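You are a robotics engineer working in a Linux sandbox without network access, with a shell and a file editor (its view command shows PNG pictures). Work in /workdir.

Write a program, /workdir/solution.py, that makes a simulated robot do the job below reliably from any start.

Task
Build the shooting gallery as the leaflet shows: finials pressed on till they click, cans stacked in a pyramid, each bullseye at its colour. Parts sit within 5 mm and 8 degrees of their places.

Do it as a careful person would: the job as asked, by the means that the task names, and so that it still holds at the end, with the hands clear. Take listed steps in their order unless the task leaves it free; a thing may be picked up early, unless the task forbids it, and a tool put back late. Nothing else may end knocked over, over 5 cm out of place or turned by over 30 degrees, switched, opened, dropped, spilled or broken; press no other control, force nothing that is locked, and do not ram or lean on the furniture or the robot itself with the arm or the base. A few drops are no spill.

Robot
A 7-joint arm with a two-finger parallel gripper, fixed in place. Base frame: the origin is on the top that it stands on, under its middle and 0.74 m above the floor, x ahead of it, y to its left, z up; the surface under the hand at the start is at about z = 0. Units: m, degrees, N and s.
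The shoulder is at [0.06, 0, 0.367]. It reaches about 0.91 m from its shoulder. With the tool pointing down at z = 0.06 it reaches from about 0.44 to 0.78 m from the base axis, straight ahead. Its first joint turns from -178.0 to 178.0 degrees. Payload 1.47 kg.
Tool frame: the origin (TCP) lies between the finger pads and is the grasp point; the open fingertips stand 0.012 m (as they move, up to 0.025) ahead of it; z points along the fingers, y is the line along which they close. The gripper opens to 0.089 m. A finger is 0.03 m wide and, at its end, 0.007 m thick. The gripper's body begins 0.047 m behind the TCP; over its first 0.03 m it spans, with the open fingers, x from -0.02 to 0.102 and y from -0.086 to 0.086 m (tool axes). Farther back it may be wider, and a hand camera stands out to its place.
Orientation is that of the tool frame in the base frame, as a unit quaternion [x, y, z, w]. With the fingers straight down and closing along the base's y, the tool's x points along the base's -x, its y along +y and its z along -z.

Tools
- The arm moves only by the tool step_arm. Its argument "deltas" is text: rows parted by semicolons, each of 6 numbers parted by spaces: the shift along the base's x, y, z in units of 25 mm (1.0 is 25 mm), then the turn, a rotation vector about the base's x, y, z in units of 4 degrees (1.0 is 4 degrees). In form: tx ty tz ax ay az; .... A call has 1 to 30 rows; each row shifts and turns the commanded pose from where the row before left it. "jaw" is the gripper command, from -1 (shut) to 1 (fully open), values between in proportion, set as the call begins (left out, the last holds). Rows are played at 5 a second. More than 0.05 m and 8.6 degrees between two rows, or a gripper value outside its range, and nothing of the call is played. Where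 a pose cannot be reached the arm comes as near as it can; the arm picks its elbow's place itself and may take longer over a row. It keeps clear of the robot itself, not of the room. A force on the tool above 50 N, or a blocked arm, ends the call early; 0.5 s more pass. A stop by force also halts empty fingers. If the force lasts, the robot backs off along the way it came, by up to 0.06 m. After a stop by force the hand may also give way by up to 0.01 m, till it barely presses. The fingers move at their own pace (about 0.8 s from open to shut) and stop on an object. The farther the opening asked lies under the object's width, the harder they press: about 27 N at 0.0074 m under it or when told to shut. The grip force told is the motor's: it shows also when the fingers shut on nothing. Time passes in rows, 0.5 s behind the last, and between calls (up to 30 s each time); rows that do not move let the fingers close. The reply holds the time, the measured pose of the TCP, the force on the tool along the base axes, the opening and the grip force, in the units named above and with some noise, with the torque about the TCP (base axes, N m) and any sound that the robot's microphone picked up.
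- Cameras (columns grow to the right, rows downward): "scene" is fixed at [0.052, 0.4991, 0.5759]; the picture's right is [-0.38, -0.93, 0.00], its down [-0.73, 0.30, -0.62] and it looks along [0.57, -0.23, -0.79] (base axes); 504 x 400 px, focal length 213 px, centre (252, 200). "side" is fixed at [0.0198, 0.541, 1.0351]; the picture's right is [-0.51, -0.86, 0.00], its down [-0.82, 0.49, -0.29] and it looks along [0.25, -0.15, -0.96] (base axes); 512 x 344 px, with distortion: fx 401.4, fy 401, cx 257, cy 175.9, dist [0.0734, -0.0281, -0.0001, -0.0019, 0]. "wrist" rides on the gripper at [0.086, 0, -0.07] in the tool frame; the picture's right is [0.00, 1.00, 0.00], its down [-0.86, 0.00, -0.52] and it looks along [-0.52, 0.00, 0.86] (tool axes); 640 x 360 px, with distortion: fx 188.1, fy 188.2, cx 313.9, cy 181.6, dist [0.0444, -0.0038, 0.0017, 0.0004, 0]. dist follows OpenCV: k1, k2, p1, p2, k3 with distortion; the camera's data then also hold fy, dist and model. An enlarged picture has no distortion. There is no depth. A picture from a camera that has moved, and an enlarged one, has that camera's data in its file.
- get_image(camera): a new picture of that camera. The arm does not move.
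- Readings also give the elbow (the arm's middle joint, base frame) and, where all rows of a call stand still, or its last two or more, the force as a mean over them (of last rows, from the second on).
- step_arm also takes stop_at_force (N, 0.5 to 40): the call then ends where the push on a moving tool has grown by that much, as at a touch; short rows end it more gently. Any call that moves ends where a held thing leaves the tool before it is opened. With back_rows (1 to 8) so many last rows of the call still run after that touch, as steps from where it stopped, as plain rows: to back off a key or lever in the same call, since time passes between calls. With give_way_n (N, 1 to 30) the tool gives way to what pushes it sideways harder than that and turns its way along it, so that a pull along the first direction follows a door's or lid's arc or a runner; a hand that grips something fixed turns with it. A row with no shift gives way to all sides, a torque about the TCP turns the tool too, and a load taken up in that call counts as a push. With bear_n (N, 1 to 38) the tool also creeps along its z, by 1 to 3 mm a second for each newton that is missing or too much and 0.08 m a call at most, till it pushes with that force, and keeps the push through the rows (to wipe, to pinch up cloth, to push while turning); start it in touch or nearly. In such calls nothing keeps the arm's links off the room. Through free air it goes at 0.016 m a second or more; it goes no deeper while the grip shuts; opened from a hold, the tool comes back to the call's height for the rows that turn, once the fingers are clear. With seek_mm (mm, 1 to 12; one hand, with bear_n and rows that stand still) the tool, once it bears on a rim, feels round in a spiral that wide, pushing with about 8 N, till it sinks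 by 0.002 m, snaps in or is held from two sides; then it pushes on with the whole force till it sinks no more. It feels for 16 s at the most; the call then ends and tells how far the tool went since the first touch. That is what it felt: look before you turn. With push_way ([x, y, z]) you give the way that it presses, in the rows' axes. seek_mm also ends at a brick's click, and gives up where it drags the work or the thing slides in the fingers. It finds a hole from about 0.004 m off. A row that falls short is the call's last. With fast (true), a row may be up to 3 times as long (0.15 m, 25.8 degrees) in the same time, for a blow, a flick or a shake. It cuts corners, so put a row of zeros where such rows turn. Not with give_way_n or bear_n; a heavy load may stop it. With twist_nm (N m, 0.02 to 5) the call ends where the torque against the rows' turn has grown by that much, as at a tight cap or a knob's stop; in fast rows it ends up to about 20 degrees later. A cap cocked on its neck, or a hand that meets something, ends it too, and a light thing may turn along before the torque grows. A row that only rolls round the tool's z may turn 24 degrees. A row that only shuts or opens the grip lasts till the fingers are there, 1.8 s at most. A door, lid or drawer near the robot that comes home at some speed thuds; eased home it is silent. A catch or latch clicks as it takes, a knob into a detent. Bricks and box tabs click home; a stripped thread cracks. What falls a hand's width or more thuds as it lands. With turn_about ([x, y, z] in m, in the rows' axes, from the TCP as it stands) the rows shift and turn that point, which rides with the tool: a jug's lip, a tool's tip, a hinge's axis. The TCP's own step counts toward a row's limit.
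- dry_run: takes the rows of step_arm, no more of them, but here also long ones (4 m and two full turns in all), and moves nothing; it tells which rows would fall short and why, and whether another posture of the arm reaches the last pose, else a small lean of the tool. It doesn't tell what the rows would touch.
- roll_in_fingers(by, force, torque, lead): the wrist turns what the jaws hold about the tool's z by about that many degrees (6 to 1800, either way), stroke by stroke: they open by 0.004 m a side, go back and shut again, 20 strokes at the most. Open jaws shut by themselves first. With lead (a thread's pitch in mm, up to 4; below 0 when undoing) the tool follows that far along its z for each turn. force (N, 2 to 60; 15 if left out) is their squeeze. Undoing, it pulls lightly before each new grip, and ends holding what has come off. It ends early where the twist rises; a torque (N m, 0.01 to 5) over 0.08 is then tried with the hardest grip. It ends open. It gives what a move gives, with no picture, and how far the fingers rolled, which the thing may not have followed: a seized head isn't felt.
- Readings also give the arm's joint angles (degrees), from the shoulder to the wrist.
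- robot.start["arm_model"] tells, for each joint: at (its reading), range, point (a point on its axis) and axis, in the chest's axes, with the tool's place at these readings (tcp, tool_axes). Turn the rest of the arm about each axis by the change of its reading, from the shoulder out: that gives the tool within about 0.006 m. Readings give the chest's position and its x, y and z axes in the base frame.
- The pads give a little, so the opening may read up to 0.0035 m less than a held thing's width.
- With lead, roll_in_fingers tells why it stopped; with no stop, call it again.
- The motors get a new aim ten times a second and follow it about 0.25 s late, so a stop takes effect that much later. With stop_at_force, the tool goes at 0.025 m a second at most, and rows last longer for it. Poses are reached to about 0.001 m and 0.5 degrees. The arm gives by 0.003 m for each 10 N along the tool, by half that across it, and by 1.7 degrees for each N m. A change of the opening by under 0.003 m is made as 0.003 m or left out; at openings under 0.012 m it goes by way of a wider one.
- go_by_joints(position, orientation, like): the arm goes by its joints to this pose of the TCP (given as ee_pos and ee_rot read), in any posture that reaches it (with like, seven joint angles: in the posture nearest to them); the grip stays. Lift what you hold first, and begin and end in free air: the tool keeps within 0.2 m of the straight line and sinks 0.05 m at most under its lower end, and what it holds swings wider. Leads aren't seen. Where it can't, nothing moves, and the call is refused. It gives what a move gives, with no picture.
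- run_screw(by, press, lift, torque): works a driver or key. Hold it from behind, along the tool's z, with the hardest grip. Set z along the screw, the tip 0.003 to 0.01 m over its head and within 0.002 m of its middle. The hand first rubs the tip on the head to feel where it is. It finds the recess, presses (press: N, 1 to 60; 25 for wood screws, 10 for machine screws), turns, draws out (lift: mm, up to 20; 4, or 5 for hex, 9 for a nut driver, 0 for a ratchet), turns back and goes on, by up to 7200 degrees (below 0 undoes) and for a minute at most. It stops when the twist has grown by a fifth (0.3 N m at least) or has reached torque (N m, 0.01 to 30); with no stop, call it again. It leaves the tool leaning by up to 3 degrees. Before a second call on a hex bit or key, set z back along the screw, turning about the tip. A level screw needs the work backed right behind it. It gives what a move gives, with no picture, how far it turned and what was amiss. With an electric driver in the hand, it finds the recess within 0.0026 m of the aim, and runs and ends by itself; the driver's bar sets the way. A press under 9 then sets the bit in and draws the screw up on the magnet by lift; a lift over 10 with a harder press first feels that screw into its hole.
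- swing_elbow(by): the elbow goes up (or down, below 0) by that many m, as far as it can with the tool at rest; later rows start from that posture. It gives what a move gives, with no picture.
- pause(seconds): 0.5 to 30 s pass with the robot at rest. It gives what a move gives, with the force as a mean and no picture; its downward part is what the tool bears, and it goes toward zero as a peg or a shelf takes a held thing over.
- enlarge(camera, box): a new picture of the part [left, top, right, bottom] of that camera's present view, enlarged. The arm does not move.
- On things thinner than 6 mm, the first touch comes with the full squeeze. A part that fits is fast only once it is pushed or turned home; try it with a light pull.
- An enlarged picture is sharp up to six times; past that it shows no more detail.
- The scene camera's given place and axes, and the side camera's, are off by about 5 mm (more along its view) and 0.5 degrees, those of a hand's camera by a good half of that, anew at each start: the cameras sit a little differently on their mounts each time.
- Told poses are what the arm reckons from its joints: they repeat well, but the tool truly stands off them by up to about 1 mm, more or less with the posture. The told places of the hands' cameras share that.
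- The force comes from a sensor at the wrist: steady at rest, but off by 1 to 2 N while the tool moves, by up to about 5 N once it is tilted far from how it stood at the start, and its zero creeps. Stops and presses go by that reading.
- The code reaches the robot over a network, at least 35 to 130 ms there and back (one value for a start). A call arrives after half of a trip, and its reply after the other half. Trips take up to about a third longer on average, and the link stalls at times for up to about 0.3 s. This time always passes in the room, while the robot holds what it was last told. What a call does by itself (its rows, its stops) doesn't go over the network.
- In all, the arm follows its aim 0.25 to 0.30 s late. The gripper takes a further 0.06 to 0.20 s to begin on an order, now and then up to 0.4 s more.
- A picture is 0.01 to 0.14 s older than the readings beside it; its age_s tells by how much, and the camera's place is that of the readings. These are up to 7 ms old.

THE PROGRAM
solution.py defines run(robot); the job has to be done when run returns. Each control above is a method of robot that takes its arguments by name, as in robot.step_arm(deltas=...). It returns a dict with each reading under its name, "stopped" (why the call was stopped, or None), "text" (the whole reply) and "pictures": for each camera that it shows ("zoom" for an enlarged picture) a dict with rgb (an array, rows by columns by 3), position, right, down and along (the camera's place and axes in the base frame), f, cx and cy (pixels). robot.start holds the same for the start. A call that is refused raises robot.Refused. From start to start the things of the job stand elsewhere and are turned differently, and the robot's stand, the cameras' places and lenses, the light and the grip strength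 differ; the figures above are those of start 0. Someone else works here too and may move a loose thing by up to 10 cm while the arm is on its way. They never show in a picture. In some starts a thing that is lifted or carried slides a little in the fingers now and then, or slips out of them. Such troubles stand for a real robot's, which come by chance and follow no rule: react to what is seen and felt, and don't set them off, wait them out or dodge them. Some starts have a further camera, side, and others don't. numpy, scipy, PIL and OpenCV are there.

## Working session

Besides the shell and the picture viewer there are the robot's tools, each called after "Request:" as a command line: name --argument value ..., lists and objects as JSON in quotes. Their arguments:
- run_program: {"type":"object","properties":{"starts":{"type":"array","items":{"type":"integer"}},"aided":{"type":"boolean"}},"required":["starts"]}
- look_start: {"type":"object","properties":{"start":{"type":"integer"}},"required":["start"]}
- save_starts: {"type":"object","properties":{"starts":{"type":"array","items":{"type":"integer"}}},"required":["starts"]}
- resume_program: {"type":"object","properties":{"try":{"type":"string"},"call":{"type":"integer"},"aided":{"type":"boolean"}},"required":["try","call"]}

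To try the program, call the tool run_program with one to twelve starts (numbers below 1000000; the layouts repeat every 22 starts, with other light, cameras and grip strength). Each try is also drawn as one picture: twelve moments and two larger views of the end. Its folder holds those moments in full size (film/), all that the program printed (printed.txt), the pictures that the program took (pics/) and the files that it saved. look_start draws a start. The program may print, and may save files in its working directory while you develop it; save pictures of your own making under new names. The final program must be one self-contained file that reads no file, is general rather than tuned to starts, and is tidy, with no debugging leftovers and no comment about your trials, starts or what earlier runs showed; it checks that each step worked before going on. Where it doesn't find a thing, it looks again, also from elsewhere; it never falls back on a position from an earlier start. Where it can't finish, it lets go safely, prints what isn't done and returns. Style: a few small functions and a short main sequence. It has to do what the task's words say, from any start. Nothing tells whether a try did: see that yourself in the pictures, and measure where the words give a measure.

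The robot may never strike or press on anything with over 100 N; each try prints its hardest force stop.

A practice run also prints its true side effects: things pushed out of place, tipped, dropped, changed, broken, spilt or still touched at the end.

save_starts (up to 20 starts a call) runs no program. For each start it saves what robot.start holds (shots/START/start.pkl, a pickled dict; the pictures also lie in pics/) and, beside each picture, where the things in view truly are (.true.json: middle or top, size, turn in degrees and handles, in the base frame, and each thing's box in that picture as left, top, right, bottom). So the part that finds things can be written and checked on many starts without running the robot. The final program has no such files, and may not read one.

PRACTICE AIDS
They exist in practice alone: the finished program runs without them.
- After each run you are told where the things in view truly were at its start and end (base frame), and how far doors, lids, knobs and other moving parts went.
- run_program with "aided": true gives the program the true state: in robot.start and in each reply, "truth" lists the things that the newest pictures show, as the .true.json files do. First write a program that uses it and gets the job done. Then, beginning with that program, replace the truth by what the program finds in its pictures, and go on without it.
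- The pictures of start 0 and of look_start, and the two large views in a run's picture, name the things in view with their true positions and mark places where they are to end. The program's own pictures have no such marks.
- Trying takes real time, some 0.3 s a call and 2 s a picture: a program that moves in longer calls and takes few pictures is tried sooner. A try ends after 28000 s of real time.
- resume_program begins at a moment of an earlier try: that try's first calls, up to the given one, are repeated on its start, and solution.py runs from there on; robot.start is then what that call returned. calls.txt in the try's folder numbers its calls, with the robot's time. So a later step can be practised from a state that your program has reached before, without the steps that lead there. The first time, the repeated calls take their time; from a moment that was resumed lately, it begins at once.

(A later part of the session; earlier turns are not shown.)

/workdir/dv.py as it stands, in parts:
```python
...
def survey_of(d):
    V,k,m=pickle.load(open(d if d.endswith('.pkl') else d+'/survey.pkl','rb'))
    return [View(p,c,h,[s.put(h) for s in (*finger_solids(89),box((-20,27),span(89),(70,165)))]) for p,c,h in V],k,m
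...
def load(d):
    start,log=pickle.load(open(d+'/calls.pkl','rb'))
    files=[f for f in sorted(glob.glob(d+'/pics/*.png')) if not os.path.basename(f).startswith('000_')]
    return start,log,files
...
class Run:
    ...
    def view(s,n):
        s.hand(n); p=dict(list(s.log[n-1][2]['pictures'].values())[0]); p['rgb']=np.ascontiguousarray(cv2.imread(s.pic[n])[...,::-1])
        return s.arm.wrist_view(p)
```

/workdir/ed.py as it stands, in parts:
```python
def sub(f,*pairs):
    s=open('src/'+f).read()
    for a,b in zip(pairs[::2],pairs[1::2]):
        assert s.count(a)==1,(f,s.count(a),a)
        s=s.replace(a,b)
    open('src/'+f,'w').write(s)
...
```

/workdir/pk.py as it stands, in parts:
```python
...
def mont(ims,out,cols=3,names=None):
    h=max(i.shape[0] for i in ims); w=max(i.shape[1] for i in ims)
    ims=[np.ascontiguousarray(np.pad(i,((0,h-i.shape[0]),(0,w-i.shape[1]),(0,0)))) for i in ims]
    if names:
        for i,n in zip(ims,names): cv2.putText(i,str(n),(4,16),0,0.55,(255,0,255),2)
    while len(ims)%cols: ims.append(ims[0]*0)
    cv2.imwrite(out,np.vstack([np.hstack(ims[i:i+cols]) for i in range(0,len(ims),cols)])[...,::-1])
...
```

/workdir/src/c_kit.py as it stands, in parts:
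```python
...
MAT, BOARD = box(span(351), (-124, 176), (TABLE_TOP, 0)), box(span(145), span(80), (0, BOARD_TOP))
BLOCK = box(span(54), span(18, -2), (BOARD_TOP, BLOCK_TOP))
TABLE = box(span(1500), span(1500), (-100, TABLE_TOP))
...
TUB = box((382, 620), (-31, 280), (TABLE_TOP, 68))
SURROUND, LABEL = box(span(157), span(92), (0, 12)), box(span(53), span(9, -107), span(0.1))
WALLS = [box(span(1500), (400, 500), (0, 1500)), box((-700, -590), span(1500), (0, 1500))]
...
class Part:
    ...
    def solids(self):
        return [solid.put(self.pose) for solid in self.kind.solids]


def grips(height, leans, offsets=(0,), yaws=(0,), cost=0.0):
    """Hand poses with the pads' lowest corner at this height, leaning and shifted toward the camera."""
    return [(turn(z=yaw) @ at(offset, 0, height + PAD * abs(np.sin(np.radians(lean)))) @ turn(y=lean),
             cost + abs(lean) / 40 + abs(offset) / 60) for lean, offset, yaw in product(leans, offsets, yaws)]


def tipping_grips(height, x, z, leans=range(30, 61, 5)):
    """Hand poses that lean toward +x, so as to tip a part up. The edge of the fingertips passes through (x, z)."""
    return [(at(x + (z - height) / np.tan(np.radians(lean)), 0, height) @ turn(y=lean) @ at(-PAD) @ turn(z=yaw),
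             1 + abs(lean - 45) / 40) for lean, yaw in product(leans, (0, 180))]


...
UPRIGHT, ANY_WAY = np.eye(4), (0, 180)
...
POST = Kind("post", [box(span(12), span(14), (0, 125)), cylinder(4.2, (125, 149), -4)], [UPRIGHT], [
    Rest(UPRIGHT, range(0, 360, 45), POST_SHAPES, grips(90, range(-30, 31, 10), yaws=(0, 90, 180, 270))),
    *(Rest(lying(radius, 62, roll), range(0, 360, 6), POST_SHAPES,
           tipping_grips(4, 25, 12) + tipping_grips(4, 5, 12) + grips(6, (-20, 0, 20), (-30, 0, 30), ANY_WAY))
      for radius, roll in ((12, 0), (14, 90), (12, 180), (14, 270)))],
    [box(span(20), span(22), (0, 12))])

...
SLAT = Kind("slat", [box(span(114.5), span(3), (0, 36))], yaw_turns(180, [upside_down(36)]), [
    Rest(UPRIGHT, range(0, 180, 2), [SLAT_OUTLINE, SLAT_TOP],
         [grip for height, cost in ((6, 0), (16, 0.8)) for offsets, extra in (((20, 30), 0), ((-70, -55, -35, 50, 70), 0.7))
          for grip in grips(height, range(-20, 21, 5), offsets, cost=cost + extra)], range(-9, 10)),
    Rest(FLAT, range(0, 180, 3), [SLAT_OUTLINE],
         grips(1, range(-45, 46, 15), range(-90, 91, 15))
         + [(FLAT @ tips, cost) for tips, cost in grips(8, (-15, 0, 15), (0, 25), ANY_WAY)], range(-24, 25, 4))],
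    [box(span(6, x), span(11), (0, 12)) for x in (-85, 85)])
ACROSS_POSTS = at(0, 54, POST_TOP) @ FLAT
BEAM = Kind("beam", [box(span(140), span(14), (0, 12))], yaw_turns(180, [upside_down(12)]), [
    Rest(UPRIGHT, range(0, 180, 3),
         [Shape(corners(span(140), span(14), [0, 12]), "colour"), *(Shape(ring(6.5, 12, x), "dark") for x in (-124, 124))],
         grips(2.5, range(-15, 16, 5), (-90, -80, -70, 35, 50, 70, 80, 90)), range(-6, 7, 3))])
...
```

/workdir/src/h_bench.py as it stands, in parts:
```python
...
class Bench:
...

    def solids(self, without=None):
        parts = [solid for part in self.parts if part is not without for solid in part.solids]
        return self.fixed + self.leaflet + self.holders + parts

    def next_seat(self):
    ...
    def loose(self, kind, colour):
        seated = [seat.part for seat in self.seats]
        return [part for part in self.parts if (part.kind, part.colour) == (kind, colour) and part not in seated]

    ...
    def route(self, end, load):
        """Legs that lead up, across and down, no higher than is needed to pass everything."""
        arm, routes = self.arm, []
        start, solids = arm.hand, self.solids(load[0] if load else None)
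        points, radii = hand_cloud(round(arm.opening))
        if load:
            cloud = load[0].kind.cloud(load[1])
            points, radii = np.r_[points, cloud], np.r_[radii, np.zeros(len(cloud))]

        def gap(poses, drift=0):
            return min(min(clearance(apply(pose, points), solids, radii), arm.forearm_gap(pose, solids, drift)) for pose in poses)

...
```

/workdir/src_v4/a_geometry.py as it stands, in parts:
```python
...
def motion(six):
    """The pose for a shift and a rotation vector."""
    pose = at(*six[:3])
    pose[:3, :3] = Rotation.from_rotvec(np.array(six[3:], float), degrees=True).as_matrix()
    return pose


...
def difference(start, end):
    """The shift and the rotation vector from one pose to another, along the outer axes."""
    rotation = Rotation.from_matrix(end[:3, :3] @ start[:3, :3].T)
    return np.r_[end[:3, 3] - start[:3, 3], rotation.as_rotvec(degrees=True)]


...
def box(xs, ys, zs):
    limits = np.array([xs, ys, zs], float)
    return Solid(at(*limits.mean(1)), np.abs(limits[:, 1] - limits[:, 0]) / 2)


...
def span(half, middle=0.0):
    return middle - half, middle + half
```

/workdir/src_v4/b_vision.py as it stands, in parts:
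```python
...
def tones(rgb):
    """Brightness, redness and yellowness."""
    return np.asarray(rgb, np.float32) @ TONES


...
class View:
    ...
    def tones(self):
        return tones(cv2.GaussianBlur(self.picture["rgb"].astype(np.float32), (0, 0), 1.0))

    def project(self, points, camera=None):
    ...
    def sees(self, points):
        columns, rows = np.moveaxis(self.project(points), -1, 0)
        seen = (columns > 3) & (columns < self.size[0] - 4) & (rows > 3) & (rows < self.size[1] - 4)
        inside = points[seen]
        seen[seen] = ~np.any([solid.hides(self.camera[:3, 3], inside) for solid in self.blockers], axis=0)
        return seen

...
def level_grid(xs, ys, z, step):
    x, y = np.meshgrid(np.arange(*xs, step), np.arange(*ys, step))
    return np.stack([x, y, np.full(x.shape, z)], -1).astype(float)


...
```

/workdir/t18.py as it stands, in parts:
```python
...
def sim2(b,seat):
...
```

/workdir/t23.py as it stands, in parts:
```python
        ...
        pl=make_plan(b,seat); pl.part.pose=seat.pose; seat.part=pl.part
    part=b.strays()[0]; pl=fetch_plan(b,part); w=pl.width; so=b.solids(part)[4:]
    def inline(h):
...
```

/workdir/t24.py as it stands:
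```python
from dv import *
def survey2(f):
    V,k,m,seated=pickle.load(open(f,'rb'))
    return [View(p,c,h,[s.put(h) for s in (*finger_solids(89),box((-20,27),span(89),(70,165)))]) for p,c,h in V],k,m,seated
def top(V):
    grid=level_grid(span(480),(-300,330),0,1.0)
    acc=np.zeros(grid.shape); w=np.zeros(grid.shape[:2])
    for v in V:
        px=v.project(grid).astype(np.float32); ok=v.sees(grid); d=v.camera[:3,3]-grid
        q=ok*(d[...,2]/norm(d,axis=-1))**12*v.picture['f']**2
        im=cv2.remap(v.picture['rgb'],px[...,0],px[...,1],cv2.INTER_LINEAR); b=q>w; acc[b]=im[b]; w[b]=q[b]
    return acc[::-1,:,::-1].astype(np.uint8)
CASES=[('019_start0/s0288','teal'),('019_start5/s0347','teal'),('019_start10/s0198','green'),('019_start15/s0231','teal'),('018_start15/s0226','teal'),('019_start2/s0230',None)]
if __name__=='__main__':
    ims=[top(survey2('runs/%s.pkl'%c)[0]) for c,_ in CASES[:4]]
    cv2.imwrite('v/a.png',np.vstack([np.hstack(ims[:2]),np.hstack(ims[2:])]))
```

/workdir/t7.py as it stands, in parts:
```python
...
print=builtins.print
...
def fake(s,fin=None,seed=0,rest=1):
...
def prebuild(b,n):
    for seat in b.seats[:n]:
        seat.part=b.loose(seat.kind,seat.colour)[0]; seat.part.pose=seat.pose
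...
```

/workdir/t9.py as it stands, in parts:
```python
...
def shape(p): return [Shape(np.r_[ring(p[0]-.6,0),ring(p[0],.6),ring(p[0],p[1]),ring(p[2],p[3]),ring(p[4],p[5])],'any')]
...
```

View /workdir/v/a.png

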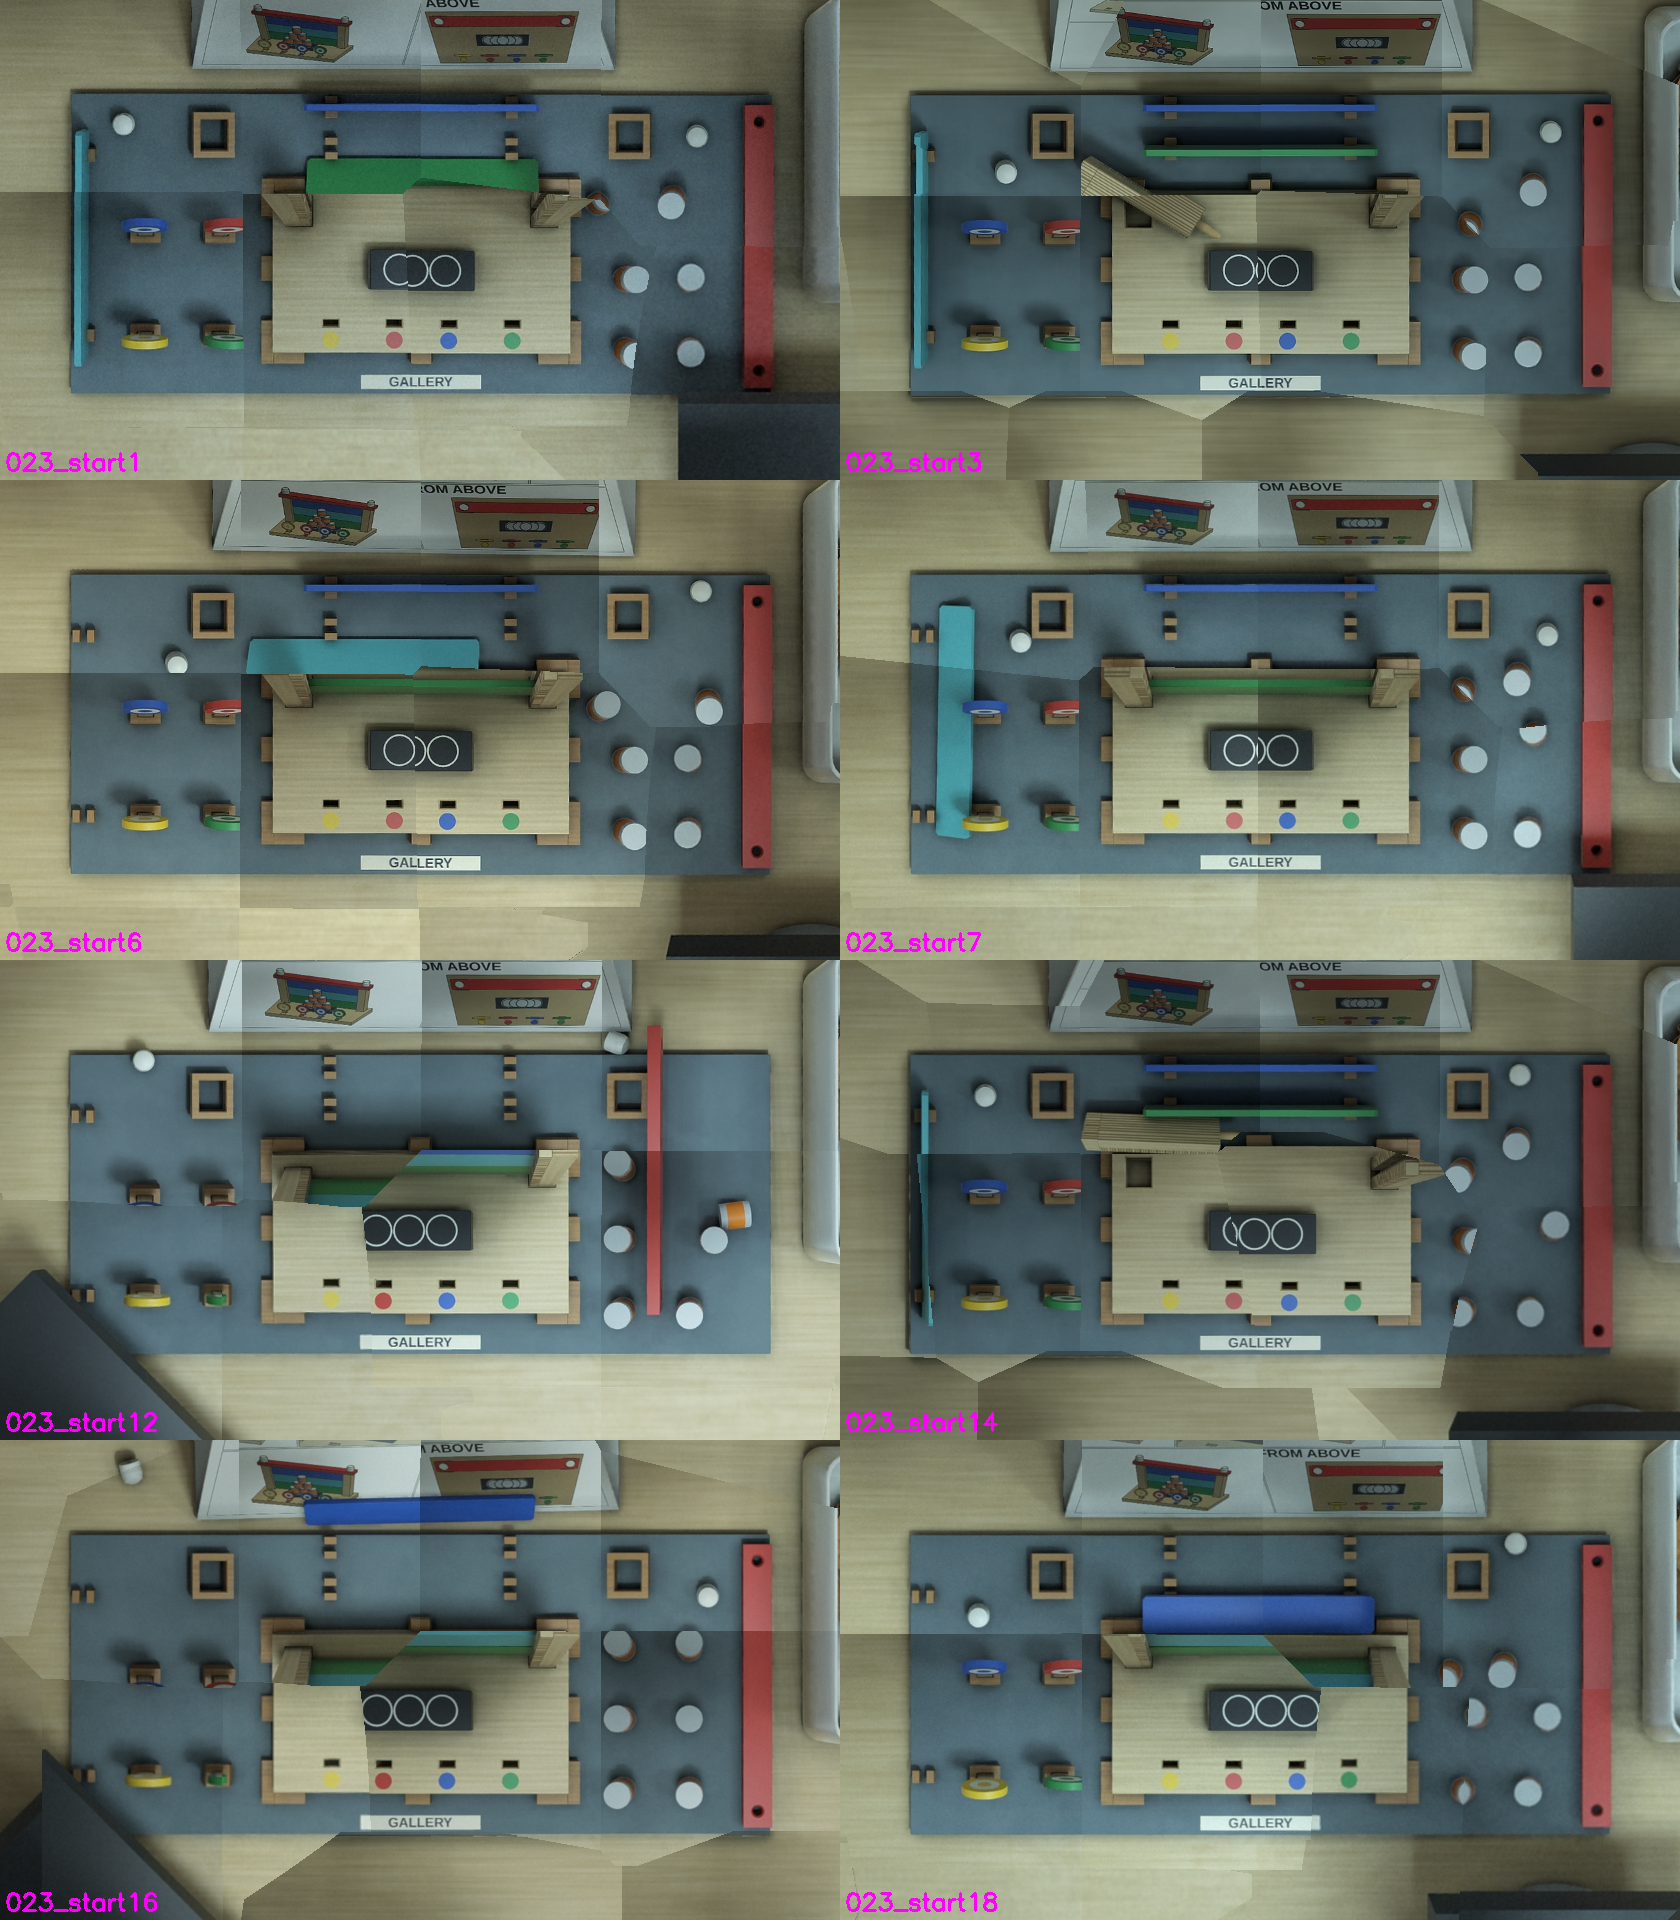

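```bash
cd /workdir && grep -n -E "solids\([a-z]*\)\[|ROOM|SURROUND" src/*.py | cut -c1-190; python3 - <<'E'
from t24 import *
V,k,m=survey_of('runs/023_start16'); grid=level_grid((-240,240),(-110,190),12,0.4)
acc=np.zeros(grid.shape); w=np.zeros(grid.shape[:2])
for v in V:
    px=v.project(grid).astype(np.float32); ok=v.sees(grid); d=v.camera[:3,3]-grid
    q=ok*(d[...,2]/norm(d,axis=-1))**12*v.picture['f']**2
    im=cv2.remap(v.picture['rgb'],px[...,0],px[...,1],cv2.INTER_LINEAR); b=q>w; acc[b]=im[b]; w[b]=q[b]
im=np.ascontiguousarray(acc[::-1,:,::-1].astype(np.uint8))
P=lambda x,y:(int((x+240)/0.4),int((190-y)/0.4))
for xs,ys in [((sx*118,sx*157),(sy*53,sy*92)) for sx in (-1,1) for sy in (-1,1)]+[((-11,11),(-92,92)),((-157,157),(-11,11))]+[((x-6,x+6),(y-11,y+11)) for x in (-85,85) for y in (122,162)]+[((x-20,x+20),(113,157)) for x in (-210,210)]:
    cv2.rectangle(im,P(xs[0],ys[0]),P(xs[1],ys[1]),(255,0,255),1)
cv2.imwrite('v/a.png',im)
E
```

```text
src/c_kit.py:13:SURROUND, LABEL = box(span(157), span(92), (0, 12)), box(span(53), span(9, -107), span(0.1))
src/c_kit.py:15:ROOM = [TABLE, MAT, BOARD, BLOCK, SURROUND, TUB, *WALLS]
src/e_setup.py:36:    solids, options = ROOM + LEAFLET + [solid.put(inv(arm.kit)) for solid in STAND], []
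src/g_search.py:27:    shares["wood"] = (shares["wood"] + shares["brown"]) * np.where(view.mask(MAT) & ~view.mask(SURROUND), 1, 0.35)
src/h_bench.py:14:        self.fixed = ROOM + [solid.put(inv(arm.kit)) for solid in STAND]
src/h_bench.py:98:            view.blockers += self.solids(without)[5:]
src/h_bench.py:116:            view.blockers += self.solids()[5:]
src/h_bench.py:126:        others = [solid for solid in self.solids()[4:] if solid not in self.holders]
src/h_bench.py:145:        survey.block([TUB] + [solid for solid in self.solids()[len(ROOM):] if solid.bounds[1][2] > 70])
src/h_bench.py:156:        if inspections and kind in (SLAT, BEAM) and (poses := survey.slanting(kind, colour, self.solids()[len(ROOM):])):
src/i_plan.py:42:    if min(clearance(apply(hand, points), ROOM[:4], radii) for points, radii in clouds) < 0.8:
src/i_plan.py:55:    solids, best = bench.solids(part)[4:], (limit, None)
src/i_plan.py:113:    spots[:, 2], solids, chosen = ground(spots), bench.solids(part)[2:], []
```

View /workdir/v/a.png

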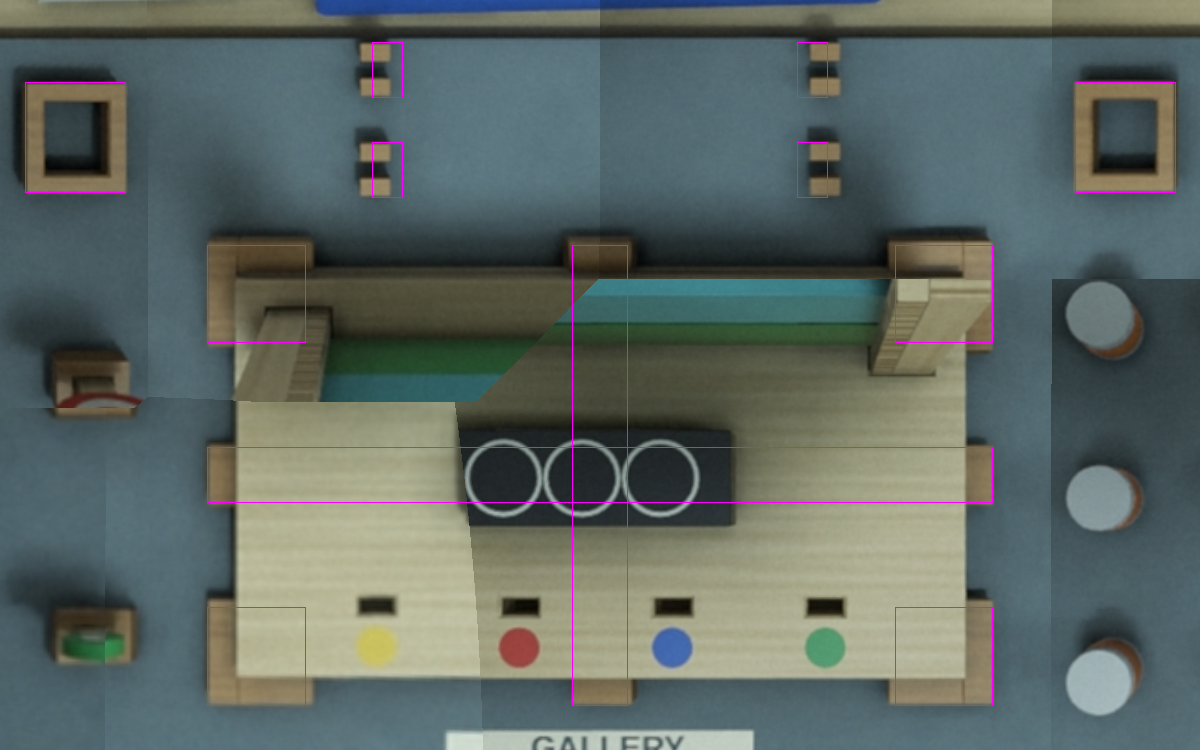

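```bash
cd /workdir && python3 - <<'E'
from ed import *
sub('c_kit.py','''SURROUND, LABEL = box(span(157), span(92), (0, 12)), box(span(53), span(9, -107), span(0.1))
''','''SURROUND, LABEL = box(span(157), span(92), (0, 12)), box(span(53), span(9, -107), span(0.1))
STOPS = [box(span(12), span(92), (0, 12)), box(span(157), span(12), (0, 12)),
         *(box(span(21, x), span(21, y), (0, 12)) for x in (-136, 136) for y in (-71, 71))]
''','''ROOM = [TABLE, MAT, BOARD, BLOCK, SURROUND, TUB, *WALLS]''','''GROUND = [TABLE, MAT, BOARD, BLOCK]
ROOM = [*GROUND, *STOPS, TUB, *WALLS]''','for x in (-85, 85)])','for x in (-90, 90)])',
'''         grips(1, range(-45, 46, 15), range(-90, 91, 15))
''','''         [grip for height, cost in ((-7, 0), (-3, 0.4), (1, 1.2), (3, 3)) for grip in grips(height, range(-45, 46, 15), range(-90, 91, 15), cost=cost)]
''',
'''tipping_grips(4, 25, 12) + tipping_grips(4, 5, 12) + grips(6, (-20, 0, 20), (-30, 0, 30), ANY_WAY))''',
'''tipping_grips(4, 25, 12) + tipping_grips(4, 5, 12)
           + [grip for height in (4, 11, 17) for grip in grips(height, (-20, 0, 20), range(-50, 51, 20), ANY_WAY, height / 8)],
           range(-12, 13, 6))''')
sub('h_bench.py','''    def solids(self, without=None):
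        parts = [solid for part in self.parts if part is not without for solid in part.solids]
        return self.fixed + self.leaflet + self.holders + parts
''','''    def solids(self, without=None, but=GROUND):
        """All that is in the way, without one part and some of the room."""
        parts = [solid for part in self.parts if part is not without for solid in part.solids]
        return [solid for solid in self.fixed + self.leaflet + self.holders + parts if solid not in but]
''','self.solids(load[0] if load else None)','self.solids(load[0] if load else None, but=())',
'self.solids(without)[5:]','self.solids(without)','self.solids()[5:]','self.solids()',
'''        others = [solid for solid in self.solids()[4:] if solid not in self.holders]
''','''        others = self.solids(but=GROUND + self.holders)
''','[solid for solid in self.solids()[len(ROOM):] if','[solid for solid in self.solids(but=ROOM) if','colour, self.solids()[len(ROOM):])','colour, self.solids(but=ROOM))')
sub('i_plan.py','ROOM[:4]','GROUND','bench.solids(part)[4:]','bench.solids(part)','bench.solids(part)[2:]','bench.solids(part, but=[TABLE, MAT])')
E
sed -i 's/b.solids(part)\[4:\]/b.solids(part)/' t7.py t23.py
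cat > t27.py <<'E'
from t18 import *
D=[(1,2,SLAT,1,[1,94,10,-36,0,0]),(6,3,SLAT,1,[-55,93,9,-34,0,0]),(7,3,SLAT,1,[-304,30,6,-17,-17,88]),(18,4,SLAT,1,[0,143,12,-8,1,2]),(18,4,SLAT,1,[0,131,13,-8,1,0]),(18,4,SLAT,1,[2,101,11,-5,0,0]),
(14,1,POST,2,[-108,99,6,0,3,-2]),(3,1,POST,2,[-112,68,18,0,0,-29]),(0,3,SLAT,1,[-370,59,-11,0,0,89]),(12,5,BEAM,0,[230,60,16,69,69,69])]
def case(i):
    s,n,kind,rest,six=D[i]
    b=fake(s,[(-249,113,0),(271,155,0)],rest=0); prebuild(b,n); print('case',i,'start',s,six)
    part=b.loose(kind,b.seats[n].colour)[0]; part.pose=motion(six)@kind.rests[rest].pose
    return b,b.seats[n],part
if __name__=='__main__':
  for i in map(int,sys.argv[1:]):
    b,seat,part=case(i); sim2(b,seat)
E
(python3 t27.py 0 1 2 3 4 > v/t7a.txt 2>&1 & python3 t27.py 5 6 7 8 9 > v/t7b.txt 2>&1; wait); cat v/t7a.txt v/t7b.txt
```

```text
case 0 start 1 [1, 94, 10, -36, 0, 0]
TROUBLE there is no way to grip it 13.0s
case 1 start 6 [-55, 93, 9, -34, 0, 0]
TROUBLE there is no way to grip it 11.4s
case 2 start 7 [-304, 30, 6, -17, -17, 88]
slat teal r 1 c14.0 | pick [-305.  -15.    6.] yaw 90 tilt 15 st 2 gap 9.6 | place [-260. -193.   -8.] yaw 180 tilt 15 gap 30 4.9s  route(-20/0,60,0.98,4.9)
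slat teal r 1 c1.3 | pick [-260. -175.  -11.] yaw 180 tilt 0 st 67 gap 30 | place [  0.  72. 131.] yaw -180 tilt 0 gap 30 1.1s 
slat teal r 1 c7.3 | pick [  0.  65. 131.] yaw 180 tilt 90 st 216 gap 30 | place seat yaw 180 tilt 0 gap 8.4 0.5s 
case 3 start 18 [0, 143, 12, -8, 1, 2]
slat blue r 1 c0.2 | pick [ -0. 142.   4.] yaw -178 tilt 8 st 196 gap 15.8 | place [  0.  72. 131.] yaw -180 tilt 0 gap 30 1.0s 
slat blue r 1 c7.1 | pick [  0.  61. 131.] yaw 165 tilt 90 st 158 gap 18.5 | place seat yaw 180 tilt 15 gap 8.4 0.5s 
case 4 start 18 [0, 131, 13, -8, 1, 0]
slat blue r 1 c0.3 | pick [ -0. 130.   5.] yaw 180 tilt 8 st 207 gap 7.0 | place [  0.  72. 131.] yaw -180 tilt 0 gap 30 1.0s 
slat blue r 1 c7.1 | pick [  0.  61. 131.] yaw 165 tilt 90 st 158 gap 18.5 | place seat yaw 180 tilt 15 gap 8.4 0.5s 
case 5 start 18 [2, 101, 11, -5, 0, 0]
TROUBLE there is no way to grip it 13.1s
case 6 start 14 [-108, 99, 6, 0, 3, -2]
post wood r 2 c2.1 | pick [-157.  101.   18.] yaw 178 tilt 17 st 66 gap 6.7 | place [-242. -175.    3.] yaw 180 tilt 20 gap 30 0.9s 
post wood r 2 c5.6 | pick [-158. -175.    4.] yaw 180 tilt 45 st 140 gap 30 | place seat yaw 90 tilt 45 gap 24.5 0.2s 
case 7 start 3 [-112, 68, 18, 0, 0, -29]
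post wood r 2 c6.0 | pick [-93.  57.  34.] yaw 151 tilt 50 st 200 gap 20.9 | place seat yaw 90 tilt 40 gap 30 0.2s 
case 8 start 0 [-370, 59, -11, 0, 0, 89]
TROUBLE there is no way to grip it 2.9s
case 9 start 12 [230, 60, 16, 69, 69, 69]
TROUBLE there is no way to grip it 0.1s
```

```bash
cd /workdir && cat > t28.py <<'E'
from t24 import *
def first_views(d):
    r=Run(d); ns=[n for n in r.pic if n>20][:]
    ns=[n for n in sorted(r.pic) if r.log[n-1][0]=='enlarge' and n<len(r.log) and r.log[n][0]=='get_image'][:8]
    return [r.view(m) for n in ns for m in (n,n+1)]
if __name__=='__main__':
    d='runs/023_start3'; A=first_views(d); B,k,m=survey_of(d); ims=[]
    for a,b in list(zip(A,B))[:16]:
        print(difference(a.camera,b.camera).round(2),a.picture['f'],b.picture['f'],a.picture['cx'],b.picture['cx'],a.size)
    for i in (2,4,6):
        a,b=A[i],B[i]; dd=norm(cv2.GaussianBlur(a.picture['rgb'].astype(np.float32)-b.picture['rgb'],(0,0),1.5),axis=-1)
        ims+=[b.picture['rgb'],np.dstack([np.clip(dd*6,0,255).astype(np.uint8)]*3)]
    mont(ims,'v/a.png',2)
E
python3 t28.py
```

```text
[-1.29  0.63 -0.17  0.15 -0.06  0.26] 442.0 439.3 322.2 318.9 [640 358]
[-1.29  0.63 -0.17  0.15 -0.06  0.26] 188.1 188.1 313.9 313.9 [640 360]
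[ 0.03 -0.09 -0.16  0.04 -0.2  -0.31] 439.3 445.0 318.9 321.1 [640 358]
[ 0.03 -0.08 -0.17  0.04 -0.2  -0.31] 188.1 188.1 313.9 313.9 [640 360]
[-1.24 -0.06  0.31  0.02 -0.11  0.05] 445.0 445.0 320.0 318.9 [640 358]
[-1.24 -0.06  0.31  0.02 -0.11  0.05] 188.1 188.1 313.9 313.9 [640 360]
[-0.71 -0.36 -0.64 -0.15 -0.19  0.11] 442.0 442.2 318.9 320.0 [640 358]
[-0.71 -0.36 -0.64 -0.15 -0.19  0.11] 188.1 188.1 313.9 313.9 [640 360]
[ 0.46  0.85 -0.78 -0.09  0.09 -0.01] 441.8 441.8 310.1 308.9 [640 358]
[ 0.46  0.85 -0.78 -0.09  0.09 -0.01] 188.1 188.1 313.9 313.9 [640 360]
[-0.87 -0.88 -0.5   0.1  -0.34  0.03] 442.0 445.0 318.9 321.1 [640 358]
[-0.87 -0.88 -0.5   0.1  -0.34  0.03] 188.1 188.1 313.9 313.9 [640 360]
[ 0.75 -0.37  0.28  0.29  0.18 -0.06] 442.2 442.0 318.9 317.7 [640 358]
[ 0.75 -0.37  0.28  0.29  0.18 -0.06] 188.1 188.1 313.9 313.9 [640 360]
[ 0.55  1.09 -0.14 -0.01  0.48  0.07] 281.0 279.8 322.1 320.8 [640 358]
[ 0.55  1.1  -0.14 -0.02  0.48  0.07] 188.1 188.1 313.9 313.9 [640 360]
```

View /workdir/v/a.png

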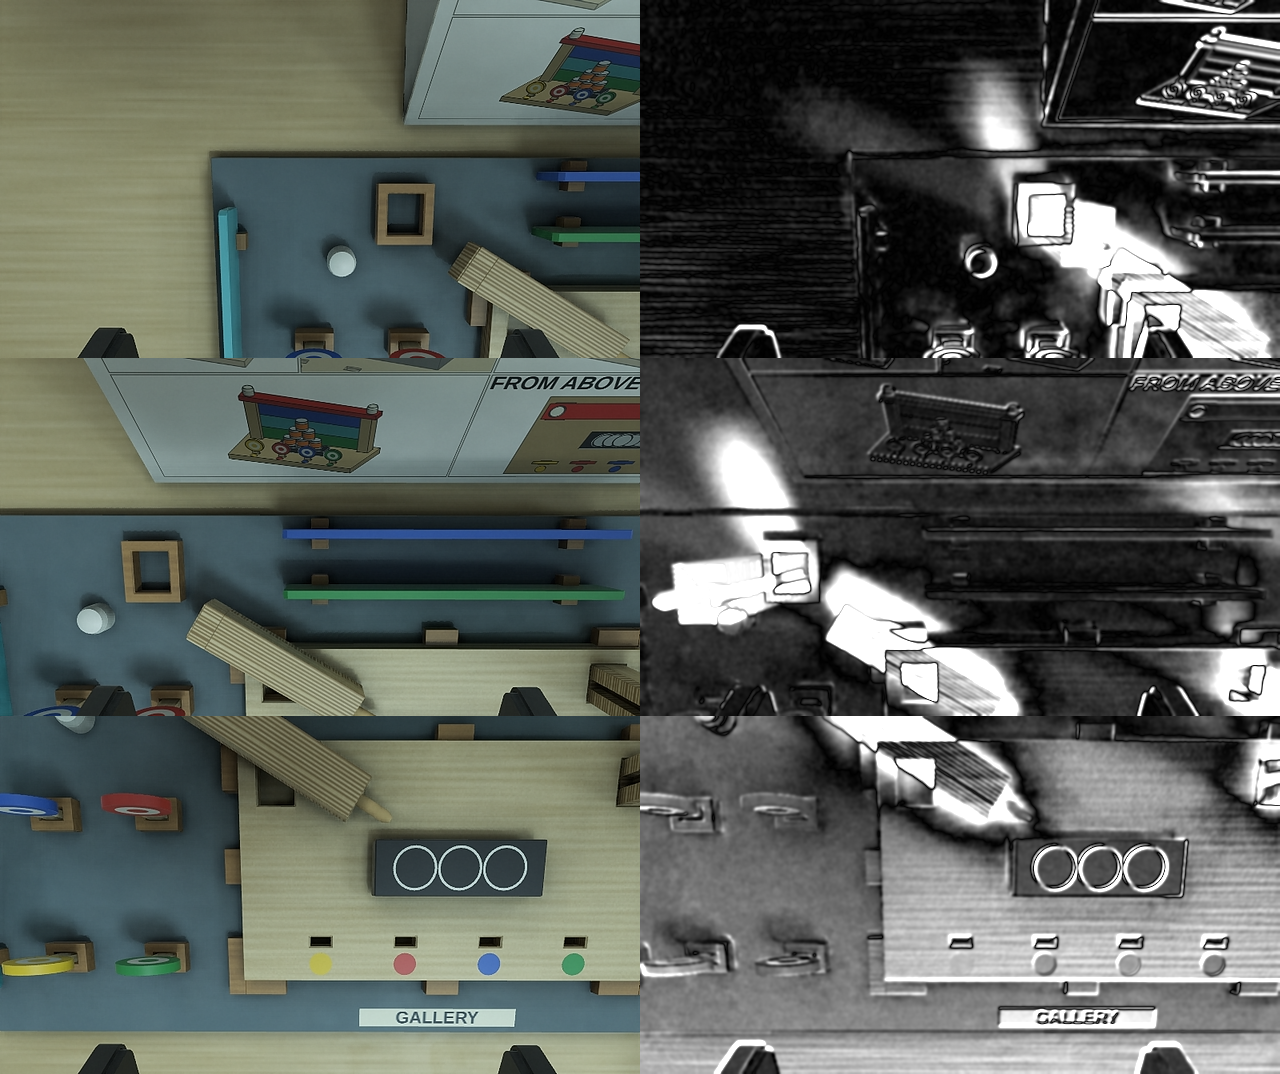

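```bash
cd /workdir && cat > t29.py <<'E'
from t28 import *
ims=[]
for d in ['023_start3','023_start14','022_start20','022_start39','021_start31','020_start27','020_start23','022_start40']:
    A=survey_of('runs/'+d)[0] if d.startswith('023') else first_views('runs/'+d)
    v=A[4]; L=tones(v.picture['rgb'])[...,0]
    g=cv2.GaussianBlur(np.abs(cv2.GaussianBlur(L,(0,0),0.7)-cv2.GaussianBlur(L,(0,0),2)),(0,0),3)/(cv2.GaussianBlur(L,(0,0),3)+10)
    print(d,np.percentile(g,[25,50,75,95])*100)
    ims+=[v.picture['rgb'][150:,:420],np.dstack([np.clip(g/0.04*255,0,255).astype(np.uint8)]*3)[150:,:420]]
mont(ims,'v/a.png',4)
E
python3 t29.py
```

```text
023_start3 [ 0.54  1.62  6.07 12.87]
023_start14 [ 0.61  1.62  5.08 10.93]
022_start20 [ 0.61  1.55  4.7  11.02]
022_start39 [ 0.48  1.41  4.64 11.21]
021_start31 [ 0.53  1.54  4.94 11.99]
020_start27 [ 0.64  1.61  4.41 10.39]
020_start23 [ 0.98  2.08  5.27 11.74]
022_start40 [ 0.63  1.52  4.84 10.88]
```

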